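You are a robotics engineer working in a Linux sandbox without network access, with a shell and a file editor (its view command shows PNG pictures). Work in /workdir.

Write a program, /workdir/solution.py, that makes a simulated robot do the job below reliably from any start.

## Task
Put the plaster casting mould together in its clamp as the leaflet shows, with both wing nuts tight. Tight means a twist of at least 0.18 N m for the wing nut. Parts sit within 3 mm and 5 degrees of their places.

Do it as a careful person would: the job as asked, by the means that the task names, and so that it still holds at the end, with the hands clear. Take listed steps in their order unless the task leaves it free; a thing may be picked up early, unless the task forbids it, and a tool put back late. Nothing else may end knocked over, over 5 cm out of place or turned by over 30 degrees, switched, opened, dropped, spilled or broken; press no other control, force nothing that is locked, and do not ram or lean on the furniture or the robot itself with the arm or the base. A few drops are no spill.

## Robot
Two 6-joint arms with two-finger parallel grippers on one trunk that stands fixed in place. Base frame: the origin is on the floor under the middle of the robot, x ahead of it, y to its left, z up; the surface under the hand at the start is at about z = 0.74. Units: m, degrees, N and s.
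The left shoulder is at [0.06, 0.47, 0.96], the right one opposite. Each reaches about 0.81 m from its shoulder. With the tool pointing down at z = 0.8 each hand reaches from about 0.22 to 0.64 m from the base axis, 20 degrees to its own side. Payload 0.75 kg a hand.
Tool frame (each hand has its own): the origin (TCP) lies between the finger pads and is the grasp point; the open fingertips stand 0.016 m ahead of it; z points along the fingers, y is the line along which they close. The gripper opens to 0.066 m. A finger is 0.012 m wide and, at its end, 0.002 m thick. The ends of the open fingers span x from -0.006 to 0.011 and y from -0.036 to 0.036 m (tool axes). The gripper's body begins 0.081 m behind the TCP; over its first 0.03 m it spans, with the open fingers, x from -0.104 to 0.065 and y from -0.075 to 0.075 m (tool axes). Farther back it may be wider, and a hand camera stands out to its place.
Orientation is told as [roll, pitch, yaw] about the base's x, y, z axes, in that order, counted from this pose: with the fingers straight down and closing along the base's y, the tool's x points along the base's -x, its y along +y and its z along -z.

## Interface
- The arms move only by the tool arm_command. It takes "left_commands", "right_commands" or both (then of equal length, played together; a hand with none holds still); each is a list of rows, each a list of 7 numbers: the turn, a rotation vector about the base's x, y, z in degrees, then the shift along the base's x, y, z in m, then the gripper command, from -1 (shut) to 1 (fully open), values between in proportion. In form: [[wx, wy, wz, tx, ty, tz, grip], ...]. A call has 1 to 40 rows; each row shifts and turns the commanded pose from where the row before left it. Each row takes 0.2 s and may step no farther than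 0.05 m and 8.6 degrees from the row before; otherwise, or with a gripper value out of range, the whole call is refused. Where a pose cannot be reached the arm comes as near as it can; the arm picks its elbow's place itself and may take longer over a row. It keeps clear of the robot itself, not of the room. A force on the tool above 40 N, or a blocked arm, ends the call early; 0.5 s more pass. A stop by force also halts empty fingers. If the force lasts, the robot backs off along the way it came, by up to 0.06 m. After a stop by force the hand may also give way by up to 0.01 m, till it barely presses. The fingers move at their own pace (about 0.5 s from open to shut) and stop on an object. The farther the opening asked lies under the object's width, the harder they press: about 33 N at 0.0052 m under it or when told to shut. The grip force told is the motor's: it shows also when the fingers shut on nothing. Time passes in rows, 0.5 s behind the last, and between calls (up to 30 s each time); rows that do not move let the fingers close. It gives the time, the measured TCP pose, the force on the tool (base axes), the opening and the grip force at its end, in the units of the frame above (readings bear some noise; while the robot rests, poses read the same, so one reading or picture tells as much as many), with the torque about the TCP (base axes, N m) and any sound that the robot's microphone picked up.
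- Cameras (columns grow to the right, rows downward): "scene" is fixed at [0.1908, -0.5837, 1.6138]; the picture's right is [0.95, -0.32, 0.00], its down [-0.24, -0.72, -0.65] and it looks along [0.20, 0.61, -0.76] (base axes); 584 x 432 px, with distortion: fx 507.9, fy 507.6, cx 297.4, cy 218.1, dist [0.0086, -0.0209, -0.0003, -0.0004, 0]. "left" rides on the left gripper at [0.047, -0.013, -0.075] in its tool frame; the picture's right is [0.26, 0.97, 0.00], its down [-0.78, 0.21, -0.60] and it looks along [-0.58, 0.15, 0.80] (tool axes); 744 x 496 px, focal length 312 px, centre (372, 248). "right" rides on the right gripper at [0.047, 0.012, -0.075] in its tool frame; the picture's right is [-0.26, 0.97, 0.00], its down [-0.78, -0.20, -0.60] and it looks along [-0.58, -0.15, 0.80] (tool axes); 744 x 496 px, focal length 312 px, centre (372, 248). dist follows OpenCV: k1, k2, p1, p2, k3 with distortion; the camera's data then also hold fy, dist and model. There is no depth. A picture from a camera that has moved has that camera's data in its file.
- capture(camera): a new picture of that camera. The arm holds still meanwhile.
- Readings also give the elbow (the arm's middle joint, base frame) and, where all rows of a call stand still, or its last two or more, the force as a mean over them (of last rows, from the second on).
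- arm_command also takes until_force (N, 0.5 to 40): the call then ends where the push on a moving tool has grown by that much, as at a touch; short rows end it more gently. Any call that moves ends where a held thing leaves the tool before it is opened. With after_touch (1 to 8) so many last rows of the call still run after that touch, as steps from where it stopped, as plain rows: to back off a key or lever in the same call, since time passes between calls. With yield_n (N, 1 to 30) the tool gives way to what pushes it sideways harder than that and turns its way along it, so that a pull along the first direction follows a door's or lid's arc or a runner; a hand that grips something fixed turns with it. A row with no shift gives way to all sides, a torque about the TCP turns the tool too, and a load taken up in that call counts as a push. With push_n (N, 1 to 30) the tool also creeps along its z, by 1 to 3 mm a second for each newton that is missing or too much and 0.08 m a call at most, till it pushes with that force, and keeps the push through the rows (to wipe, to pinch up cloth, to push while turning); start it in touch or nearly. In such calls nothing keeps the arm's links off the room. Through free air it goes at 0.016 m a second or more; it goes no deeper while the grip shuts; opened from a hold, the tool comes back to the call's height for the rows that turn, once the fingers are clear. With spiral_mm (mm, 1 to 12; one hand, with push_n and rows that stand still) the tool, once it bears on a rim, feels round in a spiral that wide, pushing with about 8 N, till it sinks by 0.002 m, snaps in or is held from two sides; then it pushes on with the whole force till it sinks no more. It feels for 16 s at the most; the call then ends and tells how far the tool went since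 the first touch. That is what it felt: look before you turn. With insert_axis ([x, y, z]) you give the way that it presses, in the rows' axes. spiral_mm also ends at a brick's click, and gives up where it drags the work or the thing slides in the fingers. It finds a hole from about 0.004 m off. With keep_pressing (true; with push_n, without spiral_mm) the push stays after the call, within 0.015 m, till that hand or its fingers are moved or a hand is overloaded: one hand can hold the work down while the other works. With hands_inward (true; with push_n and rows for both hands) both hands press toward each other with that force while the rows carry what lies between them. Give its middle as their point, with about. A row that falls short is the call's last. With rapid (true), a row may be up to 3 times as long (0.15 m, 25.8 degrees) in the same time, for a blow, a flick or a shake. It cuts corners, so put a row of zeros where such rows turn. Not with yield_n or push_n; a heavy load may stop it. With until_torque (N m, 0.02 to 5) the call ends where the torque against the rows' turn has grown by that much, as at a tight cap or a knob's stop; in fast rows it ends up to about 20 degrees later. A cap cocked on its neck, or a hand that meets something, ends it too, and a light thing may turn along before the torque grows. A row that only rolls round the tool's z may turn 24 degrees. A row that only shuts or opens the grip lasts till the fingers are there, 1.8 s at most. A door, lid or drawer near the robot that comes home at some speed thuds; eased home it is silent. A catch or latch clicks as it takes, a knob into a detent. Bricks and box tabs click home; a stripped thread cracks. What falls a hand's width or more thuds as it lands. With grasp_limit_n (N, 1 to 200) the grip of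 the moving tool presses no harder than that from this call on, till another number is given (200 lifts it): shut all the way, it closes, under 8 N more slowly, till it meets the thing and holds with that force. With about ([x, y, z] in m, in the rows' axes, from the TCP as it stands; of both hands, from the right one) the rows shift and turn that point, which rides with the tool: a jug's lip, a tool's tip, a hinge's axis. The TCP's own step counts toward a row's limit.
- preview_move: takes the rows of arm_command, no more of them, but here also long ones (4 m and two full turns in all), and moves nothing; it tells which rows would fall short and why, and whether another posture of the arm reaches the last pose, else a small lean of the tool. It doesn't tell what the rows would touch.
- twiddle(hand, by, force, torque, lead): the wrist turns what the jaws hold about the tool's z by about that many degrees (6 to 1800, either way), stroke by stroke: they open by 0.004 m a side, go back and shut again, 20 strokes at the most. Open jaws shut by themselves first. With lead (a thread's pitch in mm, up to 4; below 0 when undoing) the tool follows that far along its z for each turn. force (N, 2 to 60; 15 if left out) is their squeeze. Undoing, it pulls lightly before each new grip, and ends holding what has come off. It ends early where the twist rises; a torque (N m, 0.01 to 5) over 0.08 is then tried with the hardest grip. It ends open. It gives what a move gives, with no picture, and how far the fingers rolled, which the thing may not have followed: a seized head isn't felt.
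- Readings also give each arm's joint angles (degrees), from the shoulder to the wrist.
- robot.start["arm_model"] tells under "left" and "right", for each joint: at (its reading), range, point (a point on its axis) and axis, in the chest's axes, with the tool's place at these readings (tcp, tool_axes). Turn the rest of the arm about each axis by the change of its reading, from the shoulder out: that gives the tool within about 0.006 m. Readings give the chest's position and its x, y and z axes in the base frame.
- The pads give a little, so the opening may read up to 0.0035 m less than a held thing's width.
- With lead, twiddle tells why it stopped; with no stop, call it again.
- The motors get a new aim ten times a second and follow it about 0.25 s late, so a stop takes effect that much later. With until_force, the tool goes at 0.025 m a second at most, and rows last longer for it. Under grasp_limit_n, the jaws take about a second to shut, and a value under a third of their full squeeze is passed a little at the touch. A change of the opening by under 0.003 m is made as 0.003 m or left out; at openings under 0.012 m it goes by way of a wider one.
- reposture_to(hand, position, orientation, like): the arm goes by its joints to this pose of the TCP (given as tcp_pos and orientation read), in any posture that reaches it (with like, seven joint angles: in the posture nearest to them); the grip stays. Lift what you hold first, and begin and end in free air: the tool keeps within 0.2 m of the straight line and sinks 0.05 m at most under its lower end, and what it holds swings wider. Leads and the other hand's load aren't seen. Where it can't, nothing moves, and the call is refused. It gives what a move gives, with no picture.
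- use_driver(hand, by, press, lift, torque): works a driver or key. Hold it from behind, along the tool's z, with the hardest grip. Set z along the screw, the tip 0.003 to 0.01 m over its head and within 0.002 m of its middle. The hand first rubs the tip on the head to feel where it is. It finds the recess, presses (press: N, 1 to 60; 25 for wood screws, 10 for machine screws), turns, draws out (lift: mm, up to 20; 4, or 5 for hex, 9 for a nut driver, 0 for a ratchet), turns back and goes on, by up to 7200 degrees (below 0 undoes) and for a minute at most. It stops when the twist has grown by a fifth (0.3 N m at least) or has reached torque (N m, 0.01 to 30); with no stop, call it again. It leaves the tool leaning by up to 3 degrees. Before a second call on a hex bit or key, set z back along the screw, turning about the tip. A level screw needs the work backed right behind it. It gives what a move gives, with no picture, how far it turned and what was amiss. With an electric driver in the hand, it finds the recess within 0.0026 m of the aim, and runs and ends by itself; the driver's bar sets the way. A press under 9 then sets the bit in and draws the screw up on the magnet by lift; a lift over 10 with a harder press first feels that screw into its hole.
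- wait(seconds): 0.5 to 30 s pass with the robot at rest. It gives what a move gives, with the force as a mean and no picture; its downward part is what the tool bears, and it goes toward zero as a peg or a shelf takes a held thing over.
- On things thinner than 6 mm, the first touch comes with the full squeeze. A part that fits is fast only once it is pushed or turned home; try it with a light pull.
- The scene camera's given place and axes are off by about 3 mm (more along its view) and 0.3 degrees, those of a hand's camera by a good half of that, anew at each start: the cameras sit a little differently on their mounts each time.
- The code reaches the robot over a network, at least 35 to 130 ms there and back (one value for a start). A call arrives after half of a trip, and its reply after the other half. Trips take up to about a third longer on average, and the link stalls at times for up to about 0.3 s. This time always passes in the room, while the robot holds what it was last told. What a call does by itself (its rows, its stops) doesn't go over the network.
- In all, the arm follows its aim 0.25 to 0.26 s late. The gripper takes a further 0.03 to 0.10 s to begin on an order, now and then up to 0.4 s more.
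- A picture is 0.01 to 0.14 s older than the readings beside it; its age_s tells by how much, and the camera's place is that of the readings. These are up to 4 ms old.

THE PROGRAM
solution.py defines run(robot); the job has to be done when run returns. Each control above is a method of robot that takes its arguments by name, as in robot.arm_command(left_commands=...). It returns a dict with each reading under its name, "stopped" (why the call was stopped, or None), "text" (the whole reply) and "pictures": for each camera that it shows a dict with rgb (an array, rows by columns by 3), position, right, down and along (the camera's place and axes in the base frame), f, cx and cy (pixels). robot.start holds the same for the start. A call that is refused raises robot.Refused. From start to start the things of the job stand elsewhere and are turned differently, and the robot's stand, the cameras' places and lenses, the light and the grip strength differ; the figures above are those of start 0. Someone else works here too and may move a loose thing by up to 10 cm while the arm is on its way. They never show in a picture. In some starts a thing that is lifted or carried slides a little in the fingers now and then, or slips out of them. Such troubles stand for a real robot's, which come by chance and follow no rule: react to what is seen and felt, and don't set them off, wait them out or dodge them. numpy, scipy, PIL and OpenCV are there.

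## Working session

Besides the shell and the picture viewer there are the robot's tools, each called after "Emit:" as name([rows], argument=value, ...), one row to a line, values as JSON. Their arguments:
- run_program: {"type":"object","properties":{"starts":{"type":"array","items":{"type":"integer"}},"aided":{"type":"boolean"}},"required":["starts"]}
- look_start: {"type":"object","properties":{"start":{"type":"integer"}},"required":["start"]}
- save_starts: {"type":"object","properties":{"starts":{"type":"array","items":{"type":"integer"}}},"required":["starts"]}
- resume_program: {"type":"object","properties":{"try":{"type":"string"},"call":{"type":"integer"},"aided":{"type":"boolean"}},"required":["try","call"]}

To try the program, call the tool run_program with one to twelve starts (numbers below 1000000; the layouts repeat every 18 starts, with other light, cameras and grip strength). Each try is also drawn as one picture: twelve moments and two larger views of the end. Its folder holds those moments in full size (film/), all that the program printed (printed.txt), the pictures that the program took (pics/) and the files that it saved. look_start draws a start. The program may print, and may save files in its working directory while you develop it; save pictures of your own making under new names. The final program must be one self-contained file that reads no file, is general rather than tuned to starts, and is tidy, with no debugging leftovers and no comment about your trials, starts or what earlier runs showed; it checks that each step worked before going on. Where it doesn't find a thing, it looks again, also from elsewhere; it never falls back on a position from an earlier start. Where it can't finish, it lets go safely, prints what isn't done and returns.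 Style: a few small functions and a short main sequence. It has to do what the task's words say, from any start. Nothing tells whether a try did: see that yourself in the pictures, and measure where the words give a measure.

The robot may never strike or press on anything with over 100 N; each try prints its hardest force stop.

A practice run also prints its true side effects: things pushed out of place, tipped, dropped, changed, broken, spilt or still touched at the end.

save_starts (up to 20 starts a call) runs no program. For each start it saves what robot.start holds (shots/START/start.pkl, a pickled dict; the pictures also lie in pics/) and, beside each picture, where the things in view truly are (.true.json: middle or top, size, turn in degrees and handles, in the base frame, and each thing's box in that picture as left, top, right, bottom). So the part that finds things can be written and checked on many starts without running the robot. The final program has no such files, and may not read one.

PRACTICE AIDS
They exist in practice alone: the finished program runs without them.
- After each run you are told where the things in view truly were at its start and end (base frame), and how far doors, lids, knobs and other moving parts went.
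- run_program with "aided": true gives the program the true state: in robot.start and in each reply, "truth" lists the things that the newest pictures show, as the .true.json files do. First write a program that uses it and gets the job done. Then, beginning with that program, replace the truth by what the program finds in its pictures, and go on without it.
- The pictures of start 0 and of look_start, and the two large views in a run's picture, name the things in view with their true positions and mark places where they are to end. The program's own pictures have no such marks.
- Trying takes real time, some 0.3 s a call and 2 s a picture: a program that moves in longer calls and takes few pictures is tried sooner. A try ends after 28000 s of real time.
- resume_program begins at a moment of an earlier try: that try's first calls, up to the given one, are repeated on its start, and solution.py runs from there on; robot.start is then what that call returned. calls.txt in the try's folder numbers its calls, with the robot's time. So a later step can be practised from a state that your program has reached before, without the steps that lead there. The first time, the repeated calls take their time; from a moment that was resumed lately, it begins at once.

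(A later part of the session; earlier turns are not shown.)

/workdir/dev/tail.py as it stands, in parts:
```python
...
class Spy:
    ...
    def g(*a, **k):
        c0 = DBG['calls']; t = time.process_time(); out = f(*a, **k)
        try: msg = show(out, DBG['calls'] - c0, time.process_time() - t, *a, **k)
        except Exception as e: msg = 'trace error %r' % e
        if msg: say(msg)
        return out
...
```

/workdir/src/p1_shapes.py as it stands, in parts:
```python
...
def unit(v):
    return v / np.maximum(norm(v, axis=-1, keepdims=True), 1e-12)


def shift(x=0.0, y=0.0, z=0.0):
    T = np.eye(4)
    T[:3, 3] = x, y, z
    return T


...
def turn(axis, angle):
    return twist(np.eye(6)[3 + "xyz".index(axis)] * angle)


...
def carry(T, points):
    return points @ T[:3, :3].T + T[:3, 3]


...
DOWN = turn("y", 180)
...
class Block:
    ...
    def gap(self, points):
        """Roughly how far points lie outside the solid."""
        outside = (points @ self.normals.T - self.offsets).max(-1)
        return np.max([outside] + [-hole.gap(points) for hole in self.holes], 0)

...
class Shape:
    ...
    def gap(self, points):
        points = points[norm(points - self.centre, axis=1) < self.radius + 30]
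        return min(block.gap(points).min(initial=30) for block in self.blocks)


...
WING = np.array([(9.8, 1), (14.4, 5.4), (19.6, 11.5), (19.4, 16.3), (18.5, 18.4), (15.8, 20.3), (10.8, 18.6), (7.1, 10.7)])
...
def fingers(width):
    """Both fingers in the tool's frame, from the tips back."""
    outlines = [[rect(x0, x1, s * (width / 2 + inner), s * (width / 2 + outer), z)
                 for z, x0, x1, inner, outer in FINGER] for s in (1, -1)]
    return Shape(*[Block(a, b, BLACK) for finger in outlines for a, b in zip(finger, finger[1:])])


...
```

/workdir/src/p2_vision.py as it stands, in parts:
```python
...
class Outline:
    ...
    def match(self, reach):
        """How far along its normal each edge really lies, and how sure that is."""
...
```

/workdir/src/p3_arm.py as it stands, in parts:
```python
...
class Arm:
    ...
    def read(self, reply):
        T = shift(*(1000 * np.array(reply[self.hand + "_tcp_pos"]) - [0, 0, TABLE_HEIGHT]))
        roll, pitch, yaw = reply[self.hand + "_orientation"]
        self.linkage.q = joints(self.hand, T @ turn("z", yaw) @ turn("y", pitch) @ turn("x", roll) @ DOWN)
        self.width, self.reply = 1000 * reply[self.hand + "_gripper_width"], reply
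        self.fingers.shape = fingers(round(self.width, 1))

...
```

```bash
cd /workdir/dev; python t28.py 70.181 | sed -n 1,70p | cut -c1-140; python t27.py 70 | tail -100
```

```text
/workdir/runs/070_start181
   500 SPANNER right wing nut right tilt 31 gap 7.64 count 0 head 55
     507 look 179 met -56 to 98/0.18 gap 7.63 turned 89 true 88.0  count 89 true 88.0 z 0.887 sc ['49'] 
     516 look 180 met 31 to 164/0.08 gap 7.04 turned 129 true 130.0  count 218 true 218.0 z 0.887 sc ['71'] 
     526 look 181 met -23 to 131/0.12 gap 6.60 turned 148 true 148.0  count 366 true 366.0 z 0.886 sc ['70'] 
     534 look 182 met -51 to 103/0.08 gap 6.40 turned 126 true 126.0  count 492 true 492.0 z 0.886 sc ['42'] 
     544 look 183 met -100 to 53/0.05 gap 6.03 turned 93 true 94.0  count 585 true 586.0 z 0.886 sc ['48'] 
     551 look 184 met -15 to 138/0.22 gap 5.45 turned 99 true 99.0  count 685 true 685.0 z 0.885 sc ['38'] 
     559 look 185 met -88 to 67/0.05 gap 5.45 turned 62 true 62.0  count 747 true 747.0 z 0.885 sc ['44'] 
     565 look 186 met -32 to 121/0.11 gap 5.22 turned 84 true 84.0  count 831 true 831.0 z 0.885 sc ['43'] 
     572 look 187 met -123 to 31/0.11 gap 5.01 turned 34 true 34.0  count 865 true 865.0 z 0.885 sc ['51', '42'] 
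     581 look 188 met -88 to 66/0.05 gap 4.98 turned 14 true 14.0  count 879 true 879.0 z 0.885 sc ['38'] 
     589 look 189 met -74 to 79/0.11 gap 4.83 turned 90 true 90.0  count 969 true 969.0 z 0.884 sc ['46'] 
     597 look 190 met 8 to 162/0.21 gap 3.97 turned 110 true 109.0  count 1078 true 1078.0 z 0.884 sc ['42'] 
     606 look 191 met -57 to 96/0.13 gap 3.99 turned 119 true 119.0  count 1197 true 1197.0 z 0.883 sc ['48'] 
     616 look 192 met -116 to 38/0.13 gap 3.26 turned 69 true 69.0  count 1266 true 1266.0 z 0.883 sc ['40', '43'] 
     623 look 193 met -51 to 103/0.14 gap 2.97 turned 102 true 102.0  count 1368 true 1368.0 z 0.883 sc ['48'] 
     632 look 194 met -126 to 28/0.07 gap 2.49 turned 54 true 54.0  count 1422 true 1422.0 z 0.883 sc ['50', '31'] 
     639 look 195 met -71 to 82/0.12 gap 2.13 turned 131 true 132.0  count 1554 true 1554.0 z 0.882 sc ['42'] 
     650 look 196 met -120 to 34/0.07 gap 3.43 turned 71 true 72.0  count 1625 true 1626.0 z 0.882 sc ['45', '21'] 
     656 look 197 met -52 to 101/0.11 gap 1.54 turned 118 true 117.0  count 1743 true 1743.0 z 0.882 sc ['45'] 
     665 look 198 met -110 to 44/0.00 gap 1.36 turned 3 true 2.0  count 1746 true 1745.0 z 0.882 sc ['42', '43'] 
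     673 look 199 met -107 to 47/0.06 gap 1.34 turned 13 true 14.0  count 1759 true 1759.0 z 0.882 sc ['37', '56'] 
     679 look 200 met -93 to 61/0.09 gap 1.13 turned -2 true -2.0  count 1757 true 1757.0 z 0.882 sc ['47'] 
     687 look 201 met -95 to 59/0.11 gap 0.75 turned 107 true 106.0  count 1864 true 1863.0 z 0.881 sc ['42'] 
     695 look 202 met 3 to 157/0.11 gap 0.64 turned 101 true 101.0  count 1965 true 1964.0 z 0.881 sc ['42'] 
     704 look 203 met -69 to 84/0.09 gap 0.62 turned 84 true 266.0  count 2049 true 2230.0 z 0.881 sc ['43'] <<<<
     711 look 204 met 9 to 163/0.22 gap 0.25 turned 113 true 112.0  count 2162 true 2342.0 z 0.881 sc ['40'] 
     718 look 205 met -54 to -2/0.28 gap 0.61 turned 54 true 54.0  count 2216 true 2396.0 z 0.881 sc ['81'] 
   723 SPANNER left wing nut left tilt 13 gap 7.72 count 0 head 55
     729 look 207 met -53 to 101/0.07 gap 7.36 turned 144 true 144.0  count 144 true 144.0 z 0.887 sc ['87', '78'] 
     736 look 208 met -89 to 66/0.13 gap 6.90 turned 141 true 142.0  count 286 true 286.0 z 0.887 sc ['85', '82'] 
     742 look 209 met 52 to 164/0.02 gap 6.49 turned 102 true 101.0  count 388 true 387.0 z 0.886 sc ['95', '79'] 
     750 look 210 met -26 to 128/0.03 gap 5.95 turned 145 true 146.0  count 533 true 533.0 z 0.886 sc ['84'] 
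     756 look 211 met -60 to 94/0.09 gap 5.64 turned 145 true 145.0  count 678 true 678.0 z 0.885 sc ['89', '75'] 
     764 look 212 met -95 to 59/0.10 gap 5.21 turned 144 true 143.0  count 821 true 821.0 z 0.885 sc ['85', '76'] 
     770 look 213 met 48 to 164/0.07 gap 4.69 turned 108 true 107.0  count 929 true 928.0 z 0.884 sc ['90', '86'] 
     776 look 214 met -25 to 129/0.07 gap 4.15 turned 147 true 148.0  count 1076 true 1076.0 z 0.884 sc ['83'] 
     783 look 215 met -57 to 97/0.09 gap 3.79 turned 144 true 143.0  count 1219 true 1219.0 z 0.883 sc ['85', '77'] 
     790 look 216 met -93 to 61/0.07 gap 2.92 turned 141 true 141.0  count 1360 true 1360.0 z 0.883 sc ['88', '77'] 
     797 look 217 met 47 to 164/0.06 gap 2.72 turned 116 true 115.0  count 1476 true 1475.0 z 0.883 sc ['87', '73'] 
     804 look 218 met -18 to 136/0.08 gap 1.97 turned 155 true 155.0  count 1630 true 1630.0 z 0.882 sc ['82'] 
     812 look 219 met -43 to 111/0.13 gap 1.22 turned 150 true 150.0  count 1780 true 1780.0 z 0.881 sc ['84'] 
     821 look 220 met -73 to 82/0.07 gap 0.80 turned 142 true 143.0  count 1923 true 1923.0 z 0.881 sc ['81', '74'] 
     828 look 221 met -110 to 44/0.10 gap 0.35 turned 143 true 142.0  count 2065 true 2065.0 z 0.88 sc ['87', '60'] 
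     834 look 222 met 32 to 106/0.12 gap -0.22 turned 70 true 70.0  count 2135 true 2135.0 z 0.88 sc ['87', '78'] 
   837 SPANNER left wing nut left tilt 13 gap -0.27 count 2135 head 55
     860 look 224 met -78 to -26/0.14 gap -0.22 turned 73 true 72.0  count 2208 true 2207.0 z 0.88 sc ['42'] 
   865 SPANNER right wing nut right tilt 31 gap 0.34 count 2216 head 55
     888 look 226 met -5 to 47/0.08 gap -0.10 turned 37 true 38.0  count 2254 true 2434.0 z 0.88 sc ['47', '89'] 
   893 SPANNER left wing nut left tilt 13 gap -0.23 count 2207 head 55
     916 look 228 met -7 to 44/0.40 gap -0.36 turned 38 true 39.0  count 2246 true 2246.0 z 0.88 sc ['91', '79'] 
   921 SPANNER right wing nut right tilt 31 gap 0.30 count 2253 head 55
     943 look 230 met 37 to 89/0.20 gap -0.19 turned 40 true 40.0  count 2294 true 2474.0 z 0.88 sc ['84'] 
   948 SPANNER left wing nut left tilt 13 gap -0.39 count 2245 head 55
     964 look 232 met 32 to 55/0.68 gap -0.41 turned 10 true 11.0  count 2256 true 2256.0 z 0.88 sc ['91', '93'] 
   969 SPANNER right wing nut right tilt 31 gap 0.28 count 2293 head 55
     989 look 234 met -98 to -47/0.14 gap 0.04 turned 25 true 25.0  count 2319 true 2499.0 z 0.88 sc ['73', '41'] 
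   994 SPANNER left wing nut left tilt 13 gap -0.56 count 2255 head 55
     1018 look 236 met 42 to 93/0.27 gap -0.58 turned 38 true 38.0  count 2293 true 2293.0 z 0.88 sc ['82', '75'] 
   1023 SPANNER right wing nut right tilt 31 gap 0.15 count 2319 head 55
     1044 look 238 met -75 to -22/0.05 gap 0.17 turned 0 true 0.0  count 2319 true 2498.0 z 0.88 sc ['67', '32'] 
   1049 SPANNER left wing nut left tilt 13 gap -0.54 count 2293 head 55
     1059 look 240 met -100 to -90/0.75 gap -0.67 turned 0 true 1.0  count 2294 true 2293.0 z 0.88 sc ['86'] 
t13 met  -81  T 0.32 pushed  51 turned  24 w 21.0 z 3.6->11.4 count 2151 163:917
t13 met  -78  T 0.23 pushed  52 turned  73 w 20.7 z 2.6->3.0 count 2208 181:860
t13 met  -60  T 0.66 pushed  14 turned   1 w 21.1 z 8.2->11.1 count 2244 139:736
t13 met  -55  T 0.84 pushed  10 turned   1 w 22.4 z 4.1->4.6 count 2249 136:741
t13 met  -53  T 0.68 pushed  18 turned  12 w 21.7 z 4.8->6.0 count 2188 145:995
t13 met  -45  T 0.64 pushed  51 turned  38 w 21.7 z 5.1->13.6 count 2188 163:970
t13 met   -8  T 0.85 pushed  18 turned   2 w 23.1 z 5.1->8.6 count 2190 163:1021
t13 met   -7  T 0.40 pushed  51 turned  39 w 20.7 z 7.2->12.2 count 2246 181:916
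t13 met   -1  T 0.57 pushed  52 turned   1 w 19.4 z 11.9->16.4 count 2210 135:649
t13 met   -1  T 0.97 pushed  10 turned   2 w 22.0 z 5.5->6.1 count 2211 135:680
t13 met   32  T 0.68 pushed  23 turned  11 w 20.7 z 6.0->8.3 count 2256 181:964
t13 met   42  T 0.44 pushed  51 turned  38 w 21.6 z 3.0->2.5 count 2293 181:1018
t13 met   80  T 0.75 pushed  10 turned   1 w 21.4 z 6.3->7.4 count 2294 181:1059
t13 met   81  T 0.70 pushed  51 turned  47 w 19.9 z 3.6->5.7 count 2176 145:951
t16 met  -83  T 0.69 pushed  23 turned   5 w 21.8 z 6.7->7.9 count 2385 138:954
t16 met  -58  T 0.15 pushed  52 turned  14 w 19.1 z 9.5->13.4 count 2241 138:761
t16 met  -44  T 0.18 pushed  51 turned  53 w 20.8 z 4.5->4.0 count 2293 138:814
t16 met    8  T 0.39 pushed  51 turned  45 w 20.1 z 3.3->3.1 count 2338 138:867
t16 met   54  T 0.63 pushed  52 turned  43 w 20.1 z 3.4->5.0 count 2380 138:915
t19 met  -78  T 0.65 pushed  11 turned   0 w 21.8 z 5.8->6.1 count 2315 143:927
t19 met   -7  T 0.34 pushed  51 turned  39 w 22.7 z 4.0->4.1 count 2247 143:806
t19 met   -4  T 0.66 pushed  27 turned  11 w 23.3 z 6.9->8.0 count 2218 134:744
t19 met    6  T 0.38 pushed  51 turned  42 w 21.1 z 3.1->4.1 count 2259 134:793
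t19 met   33  T 0.39 pushed  51 turned  39 w 22.0 z 4.8->4.3 count 2285 143:852
t19 met   50  T 0.42 pushed  51 turned  34 w 22.1 z 4.2->3.1 count 2293 134:841
t19 met   73  T 0.55 pushed  50 turned  32 w 23.3 z 5.1->6.2 count 2316 143:893
t19 met   84  T 2.44 pushed  16 turned  10 w 19.7 z 3.2->3.9 count 2303 134:874
t28 met  -14  T 0.62 pushed  51 turned  24 w 22.7 z 6.4->6.8 count 2229 163:944
t28 met   -6  T 0.33 pushed  52 turned   1 w 23.2 z 6.4->10.4 count 2215 145:977
t28 met    9  T 0.32 pushed  51 turned  34 w 20.6 z 6.1->6.0 count 2262 163:1002
t28 met   46  T 0.34 pushed  52 turned   1 w 19.9 z 9.8->12.8 count 2262 163:1049
t31 met  -75  T 0.15 pushed  53 turned   0 w 19.3 z 11.3->8.9 count 2319 181:1044
t31 met   -5  T 0.23 pushed  52 turned  38 w 19.8 z 5.4->7.4 count 2254 181:888
t31 met   37  T 0.27 pushed  52 turned  41 w 20.7 z 7.7->7.1 count 2294 181:943
t31 met   82  T 0.37 pushed  51 turned  26 w 21.6 z 6.1->9.6 count 2319 181:989
t34 met  -52  T 0.78 pushed   6 turned   5 w 22.4 z 11.6->12.7 count 2343 151:992
t34 met   -3  T 0.28 pushed  51 turned  46 w 19.6 z 6.7->8.8 count 2257 151:869
t34 met    3  T 0.33 pushed  52 turned  38 w 18.6 z 6.1->7.9 count 2254 169:910
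t34 met   47  T 0.77 pushed  48 turned   6 w 19.4 z 8.4->5.4 count 2259 169:948
t34 met   49  T 0.20 pushed  53 turned  25 w 19.6 z 8.7->6.5 count 2281 151:917
t34 met   76  T 0.41 pushed  49 turned  57 w 22.7 z 6.8->9.7 count 2338 151:966
0 8 [(-90, 10), (-60, 8), (-30, 8), (0, 6), (30, 7), (60, 8)]
9 20 [(-90, [24, 9, 21, 4, 5, 5, 12, 10, 6, 90, 10, 52, 57, 17, 11, 27, 9, 18, 8, 11, -2, 8, -1, 12, 11, 13, 12]), (-60, [7, 94, 38, 25, 4, 5, 4, 7, 6, 16, 12, 12, 11, 42, 10, 11, 21, 9, 6, 8, 8, 7, 9, 21, 6, 4, 11, 12, 10, 9, 11, 4]), (-30, [9, 70, 6, 5, 2, 7, 12, 19, -3, 5, 9, 9, 6, 9, 9, 13, 83, 4, 11, 9, 10, 10, 5, 6, 0, 11, 7, 4, 5, 9, 7, 0]), (0, [-3, -10, 12, 9, 7]), (30, [-2, -3, 6, 4, 1, 8, 0, 11, 5, 103, 10, 11, -7, 3, 4, 10, 12, 6, 10, 5, 14, 3, 4, 9, 3, 8, 7, 8, 7, 10, 8, 1, 4]), (60, [9, 100, 90, 121, 5, 8, 10, 10, 8, 12, -4, 10, 15, 11, 11, 11, 5, 8, 10, 6, 13, 11, 13, 12])]
21 40 [(-90, [30, 20, 115, 38, 50, 57, -6, 9, 130, 151, 33, 87, 9, 121, 107, 34, -2, 93, 140, 63, 21, 69]), (-60, [51, 39, 33, 44, 42, 0, 61, 60, 69, -27, 39, 34, 77, 30, 28, 79, -29, 62, 33, 58, 59, 74, 19, 62, 66, 65, 28, 69, 34, 52, 35, -2]), (-30, [40, 36, 87, 31, 4, 10, 5, 38, 73, 73, 80, 6, 53]), (0, [43, 40, 97, 102, 36, 9, 87, 53, 93, 45, 53, 41]), (30, [38, 132, 43, 42, 98, 100, 80, 43, 14, 6, 32, 78, 97, 116, 130, 60, 4, 120, 100]), (60, [18, 48, 41, 68, 17, 145, 132, 1, 115, 47, 150, 128, 152, 11, 2, 59, 112, 140, 97, 40, 145, 101, 149, 73, 154, 81, 152, 102, 48, 80, 60, 85, 83, 151, 141, 156, 47])]
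```

```bash
cd /workdir/dev; cat > g1.py <<'EOF'
# geometry of tilted strokes: for a nut angle (as met), roll at which each finger meets its wing and where
import numpy as np,sys
src=''.join(open('/workdir/src/'+f).read() for f in ('p1_shapes.py',))
exec(src)
from matplotlib.path import Path
wing=Path(WING); g=np.array([(r,z) for r in np.arange(7,20,0.5) for z in np.arange(0,21,0.5)]); g=g[wing.contains_points(g)]
# depth of each wing point inside the free outline (outer/top edges)
E=[(WING[i],WING[i+1]) for i in range(1,6)]
def dseg(p,a,b): t=np.clip((p-a)@(b-a)/((b-a)@(b-a)),0,1); return norm(p-a-t[:,None]*(b-a),axis=1)
depth=np.min([dseg(g,a,b) for a,b in E],0)
hub=np.array([(r*np.cos(a),r*np.sin(a),z) for z,r in ((0,9.6),(2.6,9.1),(5.3,8.6),(8,8.1),(10.6,7.6),(13,3.6),(15,3.6)) for a in np.radians(np.arange(0,360,10))])
def pose(tilt,roll,h,dr,dl=0,piv=16): return shift(dr,dl,h)@turn('y',-tilt)@DOWN@turn('z',roll)@shift(0,0,-piv)
def wings(tilt,met):
    d=pose(tilt,met-38,0,0)[:3,0]*[1,1,0]; 
    # nut y such that its projection in the tool frame has the bearing met-38
    n=pose(tilt,met-38,0,0)[:3,1]; d=unit(np.cross(n,[0,0,1])); n=np.cross(d,[0,0,1])
    return [np.vstack([s*g[:,:1]*d+g[:,1:]*[0,0,1]+t*n for t in (-1.8,1.8)]) for s in (1,-1)]
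D2=np.r_[depth,depth]
def study(tilt,met,h,dr,w,dl=0):
    F=fingers(w).blocks; W=np.vstack(wings(tilt,met)); D=np.r_[D2,D2]; out=[]
    rolls=np.arange(met-38,met+100,3)
    P=[carry(inv(pose(tilt,r,h,dr,dl)),W) for r in rolls]
    for b in (F[0],F[2]):
        ins=[b.gap(p)<0 for p in P]; k=[i for i,x in enumerate(ins) if x.any()]
        out.append((rolls[k[0]]-met, max(D[x].max() for x in ins[k[0]:k[0]+15] if x.any())) if k else (999,0))
    T=pose(tilt,met+10,h,dr,dl); hubgap=min(b.gap(carry(inv(T),hub)).min() for b in (F[0],F[2])); low=carry(T,fingers(w).points)[:,2].min()
    return out,hubgap,low
if __name__=='__main__':
  for tilt,h,dr,w in eval(sys.argv[1]):
    print('tilt',tilt,'h',h,'dr',dr,'w',w)
    for met in range(-135,136,15):
        o,hg,low=study(tilt,met,h,dr,w); print('  met %4d  A %4d d %.1f   B %4d d %.1f  hub %.1f low %.1f'%(met,*o[0],*o[1],hg,low))
EOF
python -c "import matplotlib" 2>&1; head -12 ../src/p1_shapes.py; python g1.py "[(4,6.3,0,22),(31,8.6,0,22),(31,4.6,0,19)]"
```

```text
Traceback (most recent call last):
  File "<string>", line 1, in <module>
    import matplotlib
ModuleNotFoundError: No module named 'matplotlib'
"""Put the casting mould together in its clamp and tighten both wing nuts.

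Models of the parts are fitted to the edges in the pictures. The same fit calibrates the arms,
so every pick and every placing is steered by what the hand's camera has just seen.
Lengths are in mm and angles in degrees; heights count from the table top.
"""
from collections import Counter, namedtuple
from contextlib import suppress
from functools import lru_cache
from itertools import chain, islice, product

import cv2Traceback (most recent call last):
  File "/workdir/dev/g1.py", line 5, in <module>
    from matplotlib.path import Path
ModuleNotFoundError: No module named 'matplotlib'
```

```bash
cd /workdir/dev; python - <<'EOF'
s=open('g1.py').read()
s=s.replace("from matplotlib.path import Path\n","").replace("wing=Path(WING); ","").replace("g=g[wing.contains_points(g)]","g=g[[cv2.pointPolygonTest(WING.astype('f4'),(float(a),float(b)),False)>=0 for a,b in g]]")
open('g1.py','w').write(s)
EOF
python g1.py "[(4,6.3,0,22),(31,8.6,0,22),(31,4.6,0,19)]"
```

```text
tilt 4 h 6.3 dr 0 w 22
  met -135  A   19 d 6.1   B    7 d 6.5  hub 2.6 low 5.2
  met -120  A   19 d 6.1   B    4 d 6.5  hub 2.5 low 5.1
  met -105  A   22 d 6.1   B    4 d 6.5  hub 2.6 low 5.0
  met  -90  A   22 d 6.2   B    4 d 6.5  hub 2.5 low 4.9
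  met  -75  A   22 d 6.2   B    4 d 6.5  hub 2.6 low 4.9
  met  -60  A   22 d 6.2   B    4 d 6.5  hub 2.5 low 4.9
  met  -45  A   22 d 6.5   B    4 d 6.2  hub 2.6 low 4.9
  met  -30  A   22 d 6.5   B    4 d 6.2  hub 2.5 low 5.1
  met  -15  A   22 d 6.5   B    4 d 6.2  hub 2.6 low 5.3
  met    0  A   22 d 6.5   B    4 d 6.1  hub 2.5 low 5.2
  met   15  A   22 d 6.5   B    4 d 6.1  hub 2.6 low 5.0
  met   30  A   22 d 6.5   B    4 d 6.1  hub 2.5 low 4.9
  met   45  A   22 d 6.5   B    7 d 6.1  hub 2.6 low 4.9
  met   60  A   19 d 6.5   B    7 d 6.1  hub 2.5 low 4.9
  met   75  A   19 d 6.5   B    7 d 6.1  hub 2.6 low 5.0
  met   90  A   19 d 6.5   B    7 d 6.1  hub 2.5 low 5.0
  met  105  A   16 d 6.5   B   10 d 6.2  hub 2.6 low 5.1
  met  120  A   16 d 6.5   B   10 d 6.2  hub 2.5 low 5.2
  met  135  A   16 d 6.2   B   10 d 6.2  hub 2.6 low 5.3
tilt 31 h 8.6 dr 0 w 22
  met -135  A   19 d 5.7   B    7 d 4.7  hub 0.7 low 2.7
  met -120  A   22 d 5.7   B    1 d 4.6  hub 0.3 low 2.1
  met -105  A   28 d 5.3   B   -2 d 5.1  hub 0.3 low 1.7
  met  -90  A   25 d 5.6   B   -8 d 6.5  hub 0.3 low 1.2
  met  -75  A   28 d 6.1   B  -11 d 6.2  hub 0.4 low 0.9
  met  -60  A   31 d 6.5   B  -11 d 6.6  hub 0.7 low 0.8
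  met  -45  A   37 d 6.6   B  -14 d 6.5  hub 1.2 low 1.2
  met  -30  A   43 d 6.6   B  -11 d 6.1  hub 1.7 low 2.1
  met  -15  A   43 d 6.6   B   -5 d 5.7  hub 2.3 low 3.5
  met    0  A   43 d 5.6   B    1 d 4.5  hub 2.2 low 3.0
  met   15  A   40 d 5.2   B    4 d 5.2  hub 1.7 low 1.8
  met   30  A   37 d 4.7   B   10 d 5.3  hub 1.2 low 1.0
  met   45  A   34 d 4.7   B   10 d 5.7  hub 0.7 low 0.8
  met   60  A   28 d 5.2   B   10 d 5.7  hub 0.3 low 0.9
  met   75  A   22 d 5.6   B   10 d 5.3  hub 0.3 low 1.4
  met   90  A   19 d 6.6   B    7 d 5.0  hub 0.3 low 1.8
  met  105  A   13 d 6.6   B    4 d 5.7  hub 0.4 low 2.3
  met  120  A    7 d 6.6   B    7 d 6.1  hub 1.2 low 3.0
  met  135  A    1 d 6.5   B   10 d 6.5  hub 1.7 low 4.1
tilt 31 h 4.6 dr 0 w 19
  met -135  A   16 d 5.9   B    1 d 8.3  hub -0.3 low -0.6
  met -120  A   19 d 5.9   B   -5 d 8.3  hub -0.8 low -1.2
  met -105  A   25 d 5.9   B  -11 d 8.2  hub -0.8 low -1.5
  met  -90  A   25 d 5.9   B  -14 d 8.2  hub -0.8 low -2.0
  met  -75  A   25 d 6.5   B  -20 d 8.1  hub -0.7 low -2.4
  met  -60  A   28 d 7.1   B  -26 d 7.7  hub -0.6 low -2.6
  met  -45  A   34 d 7.7   B  -26 d 7.4  hub -0.2 low -2.3
  met  -30  A   40 d 7.9   B  -26 d 6.6  hub 0.4 low -1.6
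  met  -15  A   40 d 8.2   B  -17 d 6.1  hub 0.5 low -0.5
  met    0  A   40 d 8.2   B   -5 d 5.9  hub 0.5 low -0.9
  met   15  A   37 d 8.3   B    1 d 5.9  hub 0.4 low -1.9
  met   30  A   34 d 8.3   B   10 d 5.9  hub -0.2 low -2.5
  met   45  A   28 d 8.3   B   16 d 5.9  hub -0.7 low -2.6
  met   60  A   22 d 8.3   B   16 d 5.9  hub -0.8 low -2.3
  met   75  A   16 d 8.2   B   13 d 5.9  hub -0.8 low -1.8
  met   90  A   10 d 8.2   B   10 d 5.9  hub -0.8 low -1.4
  met  105  A    4 d 8.1   B    7 d 6.0  hub -0.7 low -1.0
  met  120  A   -2 d 7.7   B    7 d 6.5  hub -0.2 low -0.4
  met  135  A  -14 d 7.4   B    7 d 7.1  hub 0.5 low 0.5
```

```bash
cd /workdir/dev; cat > t29.py <<'EOF'
# run-down strokes: met, lag, settle miss, end position
import sys,glob,re,numpy as np
rows=[]
for d in sorted(sum((glob.glob('/workdir/runs/%03d_start%s'%(int(a.split('.')[0]),(a.split('.')+['*'])[1])) for a in sys.argv[3:]),[])):
    R=[]; S=''; tilt=None
    for l in open(d+'/printed.txt').read().split('\n'):
        m=re.match(r'\[(\d+) \d+s\] +(.*)',l)
        if not m: continue
        t=m[2].split()
        if t[0]=='SPANNER': tilt=int(t[6]); count=float(t[10]); R=[]; hand=t[4]
        if t[0]=='settle': S=m[2].split(' q ')[0]
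        if t[0]=='roll': R.append((float(t[1]),float(t[3]),float(t[5]),m[2].split('at ')[1]))
        if t[0]=='REL':
            c=float(t[10]); met=float(t[2])
            if len(R)==1: rows.append((tilt,met,R[0][0]-met,c-count,S,R[0][3],hand,d[-3:],m[1],c))
            count=c; R=[]
lo,hi=map(int,sys.argv[1:3])
for r in sorted((r for r in rows if lo<=r[0]<=hi),key=lambda r:r[1]): print('t%d met %4.0f pushed %3.0f turned %3.0f | %s | end %s %s %s:%s c %.0f'%r, '<<<' if r[2]-r[3]>40 else '')
EOF
python t29.py 10 20 69 70 | grep "<<<"; echo; python t29.py 10 20 69 70 | grep -v "<<<" | awk 'NR%8==0'; sed -n '/SPANNER/,$p' ../runs/070_start138/printed.txt | head -24 | cut -c1-200
```

```text
t16 met -124 pushed 154 turned  51 | settle 2 calls miss [ 0.3 -1.1 -2.5] max 1.4 | end [ 3.2  5.6 11.1] left 138:457 c 51 <<<
t19 met -118 pushed 155 turned  75 | settle 2 calls miss [ 1.  -0.1  0.2] max 1.1 | end [-5.3  5.5 14.1] right 125:658 c 1811 <<<
t19 met -117 pushed 155 turned  56 | settle 1 calls miss [-0.2 -0.7 -1.7] max 0.9 | end [ 5.2  2.9 11.8] left 129:562 c 1607 <<<
t19 met -114 pushed 155 turned  75 | settle 4 calls miss [0.5 0.8 0.2] max 1.0 | end [ 4.  -0.8 20.6] left 129:541 c 1269 <<<
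t19 met -112 pushed 154 turned  50 | settle 2 calls miss [-0.  -0.3 -1.5] max 0.6 | end [-2.8  2.9 11.4] right 123:670 c 1429 <<<
t19 met -109 pushed 155 turned  29 | settle 2 calls miss [-0.7  0.6 -1.6] max 1.1 | end [-1.5 -0.6 11.4] right 123:656 c 1231 <<<
t19 met -105 pushed 154 turned  54 | settle 2 calls miss [-0.1 -0.5  0.5] max 0.5 | end [ 4.3  6.3 12. ] left 134:532 c 1437 <<<
t19 met -102 pushed 155 turned  65 | settle 2 calls miss [-0.1  0.1 -1.1] max 0.4 | end [ 6.7  5.9 13.5] left 134:545 c 1632 <<<
t19 met -102 pushed 154 turned  33 | settle 2 calls miss [-0.3 -1.2 -0.5] max 1.3 | end [ 1.   4.1 14.8] left 134:566 c 1960 <<<
t19 met  -97 pushed 154 turned  42 | settle 2 calls miss [-1.   0.9 -0.9] max 1.4 | end [-3.   2.7 14.2] right 123:683 c 1616 <<<
t19 met  -91 pushed 154 turned 109 | settle 2 calls miss [ 0.5  0.3 -1.4] max 0.8 | end [-1.1  8.2 15.6] right 123:698 c 1869 <<<
t16 met  -87 pushed 154 turned  97 | settle 2 calls miss [-0.4 -0.4 -0.8] max 0.6 | end [ 2.8  4.8 13.2] left 138:585 c 2114 <<<
t13 met  -73 pushed 154 turned 109 | settle 4 calls miss [ 0.2  0.6 -0. ] max 0.7 | end [ -4.8 -11.7  18.6] left 127:506 c 810 <<<
t16 met  -73 pushed 155 turned  65 | settle 4 calls miss [ 0.5 -0.8  4. ] max 1.7 | end [ -5.9 -11.9  23.2] left 138:466 c 116 <<<
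t16 met  -61 pushed 154 turned 102 | settle 2 calls miss [ 0.5 -0.1 -2.9] max 1.1 | end [-10.5  -6.7  12.8] left 138:521 c 1066 <<<
t13 met  -58 pushed 154 turned 109 | settle 2 calls miss [ 0.6  0.1 -0.3] max 0.6 | end [ -6.8 -10.1  15.8] left 127:527 c 1185 <<<
t16 met  -57 pushed 154 turned 112 | settle 5 calls miss [ 0.6 -1.   1.7] max 1.3 | end [-6.  -9.5 18.2] left 138:546 c 1439 <<<
t19 met  -49 pushed 154 turned  60 | settle 2 calls miss [ 0.4 -0.7  0.2] max 0.9 | end [-18.2 -11.1   5.7] left 134:476 c 601 <<<
t13 met  -28 pushed 154 turned  71 | settle 1 calls miss [ 1.1  0.2 -1.5] max 1.3 | end [-9.6 -0.3 12.6] left 139:520 c 1267 <<<
t19 met  -23 pushed 129 turned  67 | settle 2 calls miss [ 0.5 -0.5 -3.2] max 1.3 | end [ 2.6 -7.7  8.8] right 123:713 c 2078 <<<
t19 met  -22 pushed 155 turned  90 | settle 2 calls miss [-1.1  0.4 -1. ] max 1.2 | end [-2.2 -7.3 10.5] right 123:649 c 1202 <<<
t19 met  -13 pushed 153 turned  83 | settle 4 calls miss [-1.  -0.1 -2.2] max 1.3 | end [-7.1  1.5 11.5] left 134:495 c 841 <<<
t19 met   46 pushed   8 turned -53 | settle 2 calls miss [ 8.2 -3.5  9.4] max 9.5 | end [-7.7  5.1  6.1] right 123:721 c 2025 <<<

t19 met -119 pushed 154 turned 129 | settle 4 calls miss [-0.2 -0.7 -0.5] max 0.8 | end [ 6.8 -2.3 18.4] right 123:602 c 421 
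t13 met -108 pushed 154 turned 146 | settle 2 calls miss [-0.1 -0.4 -2.8] max 1.1 | end [ 5.4  1.2 13.5] right 135:398 c 447 
t13 met -101 pushed 154 turned 142 | settle 2 calls miss [ 0.5 -0.6 -0.5] max 0.8 | end [-3.4 -2.5  7.3] left 136:527 c 1083 
t13 met  -91 pushed 154 turned 144 | settle 3 calls miss [-0.8 -0.1 -1.3] max 1.0 | end [-0.7 -0.6  2.4] left 139:478 c 556 
t13 met  -87 pushed 155 turned 142 | settle 3 calls miss [ 0.9  0.7 -0.2] max 1.1 | end [-1.6 -4.  11.4] left 127:556 c 1729 
t19 met  -84 pushed 155 turned 141 | settle 1 calls miss [ 0.3 -0.4 -0.1] max 0.5 | end [ 5.6 -2.9 15.3] right 125:615 c 1011 
t19 met  -79 pushed 154 turned 141 | settle 2 calls miss [ 0.7 -0.2 -0.6] max 0.8 | end [ 4.2 -3.3 15.5] right 125:651 c 1736 
t19 met  -69 pushed 154 turned 133 | settle 3 calls miss [-0.4 -1.1  0.2] max 1.2 | end [-0.   3.1  3.2] left 134:574 c 2093 
t19 met  -61 pushed 154 turned 143 | settle 2 calls miss [ 0.3 -0.8 -0.5] max 0.8 | end [ 0.6 -2.9  5.1] left 129:569 c 1750 
t19 met  -56 pushed 155 turned 149 | settle 1 calls miss [-0.5  0.7  2.5] max 1.2 | end [-1.5 -2.2  5.2] right 143:534 c 686 
t19 met  -54 pushed 155 turned 147 | settle 2 calls miss [-0.6  1.  -0.1] max 1.2 | end [-1.3 -3.  10.2] right 143:600 c 1947 
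t16 met  -52 pushed 154 turned 144 | settle 2 calls miss [ 0.9 -0.1  0.6] max 0.9 | end [-2.3  0.3  8.6] left 138:578 c 2017 
t13 met  -48 pushed  53 turned  47 | settle 2 calls miss [1.  0.3 0.8] max 1.1 | end [ 3.4 -1.9  7. ] right 135:495 c 2209 
t19 met  -39 pushed 154 turned 150 | settle 2 calls miss [-0.8 -1.1 -0.6] max 1.3 | end [0.8 0.5 7. ] left 134:552 c 1782 
t16 met  -27 pushed 154 turned 148 | settle 3 calls miss [ 0.  -1.3 -2.1] max 1.5 | end [ 1.2 -0.5  3.3] left 138:536 c 1327 
t13 met  -25 pushed 155 turned 151 | settle 2 calls miss [-0.7 -0.3 -3. ] max 1.3 | end [-2.3 -2.7  8.9] left 163:848 c 1437 
t19 met  -22 pushed  21 turned  16 | settle 1 calls miss [-1.  -0.1 -0.8] max 1.0 | end [ 2.2 -2.   8.4] right 143:622 c 2209 
t19 met  -19 pushed 154 turned 149 | settle 1 calls miss [-0.4 -0.4  2. ] max 0.9 | end [-3.4  0.8  3.3] right 125:637 c 1446 
t16 met  -10 pushed 154 turned 145 | settle 2 calls miss [-0.1 -1.1  1.1] max 1.2 | end [2.9 2.8 7.4] left 138:473 c 261 
t19 met   17 pushed 147 turned 138 | settle 2 calls miss [ 1.1 -0.6 -0.8] max 1.3 | end [-2.8  2.   9.5] right 143:557 c 1109 
t13 met   32 pushed  74 turned  70 | settle 1 calls miss [-0.5  0.3 -2.5] max 1.0 | end [-2.1 -0.5  9.5] left 181:834 c 2135 
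t13 met   37 pushed 128 turned 122 | settle 2 calls miss [ 0.4 -0.3  0.2] max 0.5 | end [-0.2 -2.   9.9] right 135:405 c 569 
t16 met   42 pushed 122 turned 112 | settle 2 calls miss [-0.1  0.1 -0.9] max 0.4 | end [ 1.9  1.2 10.9] left 138:507 c 819 
t19 met   49 pushed 116 turned 118 | settle 2 calls miss [ 0.4 -0.8  2.5] max 1.3 | end [-0.4 -1.4 10.7] left 134:462 c 396 
[450 899s] SPANNER left wing nut left tilt 16 gap 7.65 count 0 head 80
[453 904s]   settle 2 calls miss [ 0.3 -1.1 -2.5] max 1.4 q [ 42.  54.  34.   1.  74. 160.]
[455 908s] roll 30 T 0.09 w 20.5 lag [ 0.3  0.2 -1.9  0.2  0.6 -0.5] at [ 3.2  5.6 11.1]
[457 909s] look 156 left cl97 le79 fo96 co100 ba77 nu83 nu58 jump [ 0.1  0.1  0.4  0.2 -0.1 -0.1] 1.1s
[457 909s] REL met -124 gap 7.67 yaw 159 turned 51 count 51 [(124, -90.0, 0), (147, -111.0, 0), (148, 38.0, 0)]
[462 917s]   settle 4 calls miss [ 0.5 -0.8  4. ] max 1.7 q [ 43.  55.  33.   1.  75. 109.]
[464 920s] roll 82 T 0.12 w 21.5 lag [-1.   0.4 -2.9  0.1  1.5 -0.5] at [ -5.9 -11.9  23.2]
[466 922s] look 157 left cl92 le79 co99 ba72 nu79 nu51 jump [-1.1 -0.8  0.5  0.1 -0.1  0.2] 1.2s
[466 922s] REL met -73 gap 7.57 yaw 94 turned 65 count 116 [(124, -90.0, 0), (147, -176.0, 0), (148, 38.0, 0)]
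[469 928s]   settle 2 calls miss [-0.1 -1.1  1.1] max 1.2 q [42. 55. 34.  1. 74. 46.]
[471 931s] roll 144 T 0.13 w 22.1 lag [ 0.2 -0.4 -3.8  0.2  2.4 -0.8] at [2.9 2.8 7.4]
[473 933s] look 158 left cl90 le79 fo65 co100 ba56 nu83 nu89 jump [-0.2 -0.   0.8  0.  -0.1 -0.1] 1.0s
[473 933s] REL met -10 gap 7.08 yaw 129 turned 145 count 261 [(124, -90.0, 0), (148, -141.0, 0), (148, 38.0, 0)]
[476 938s]   settle 2 calls miss [ 0.1  0.4 -3.3] max 1.2 q [43. 54. 34.  0. 74. 81.]
[478 942s] roll 110 T 0.07 w 22.4 lag [-0.4 -0.  -4.5  0.5  2.2 -1. ] at [-2.5  0.7  8.5]
[480 943s] look 159 left cl93 le79 fo85 co99 ba73 nu87 jump [-0.  -0.4 -1.3  0.1 -0.2  0. ] 1.1s
[480 943s] REL met -44 gap 6.80 yaw 166 turned 143 count 404 [(124, -90.0, 0), (147, 76.0, 0), (148, 38.0, 0)]
[488 953s]   settle 7 calls miss [-0.  -0.1 -0.6] max 0.2 q [ 42.  55.  34.   1.  74. 116.]
[490 957s] roll 74 T 0.10 w 21.5 lag [-0.3  0.3 -3.6  0.2  1.6 -0.5] at [-1.2 -4.4  9.2]
[492 958s] look 160 left cl95 le79 fo96 co100 ba76 nu85 nu82 jump [ 0.7 -0.8 -1.  -0.1 -0.  -0.3] 1.0s
[492 958s] REL met -80 gap 6.48 yaw 22 turned 144 count 548 [(124, -90.0, 0), (147, -68.0, 0), (148, 38.0, 0)]
[496 964s]   settle 3 calls miss [ 0.4 -0.4  1.7] max 0.8 q [ 42.  55.  34.   1.  73. 152.]
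[498 969s] roll 39 T 0.07 w 25.1 lag [ 0.1  0.1 -2.7  0.3  0.8 -0.2] at [-1.1  0.3  1.6]
[500 970s] look 161 left cl93 le79 fo99 co99 ba76 nu79 nu82 jump [ 1.1 -0.3 -0.4  0.1 -0.  -0.1] 1.0s
```

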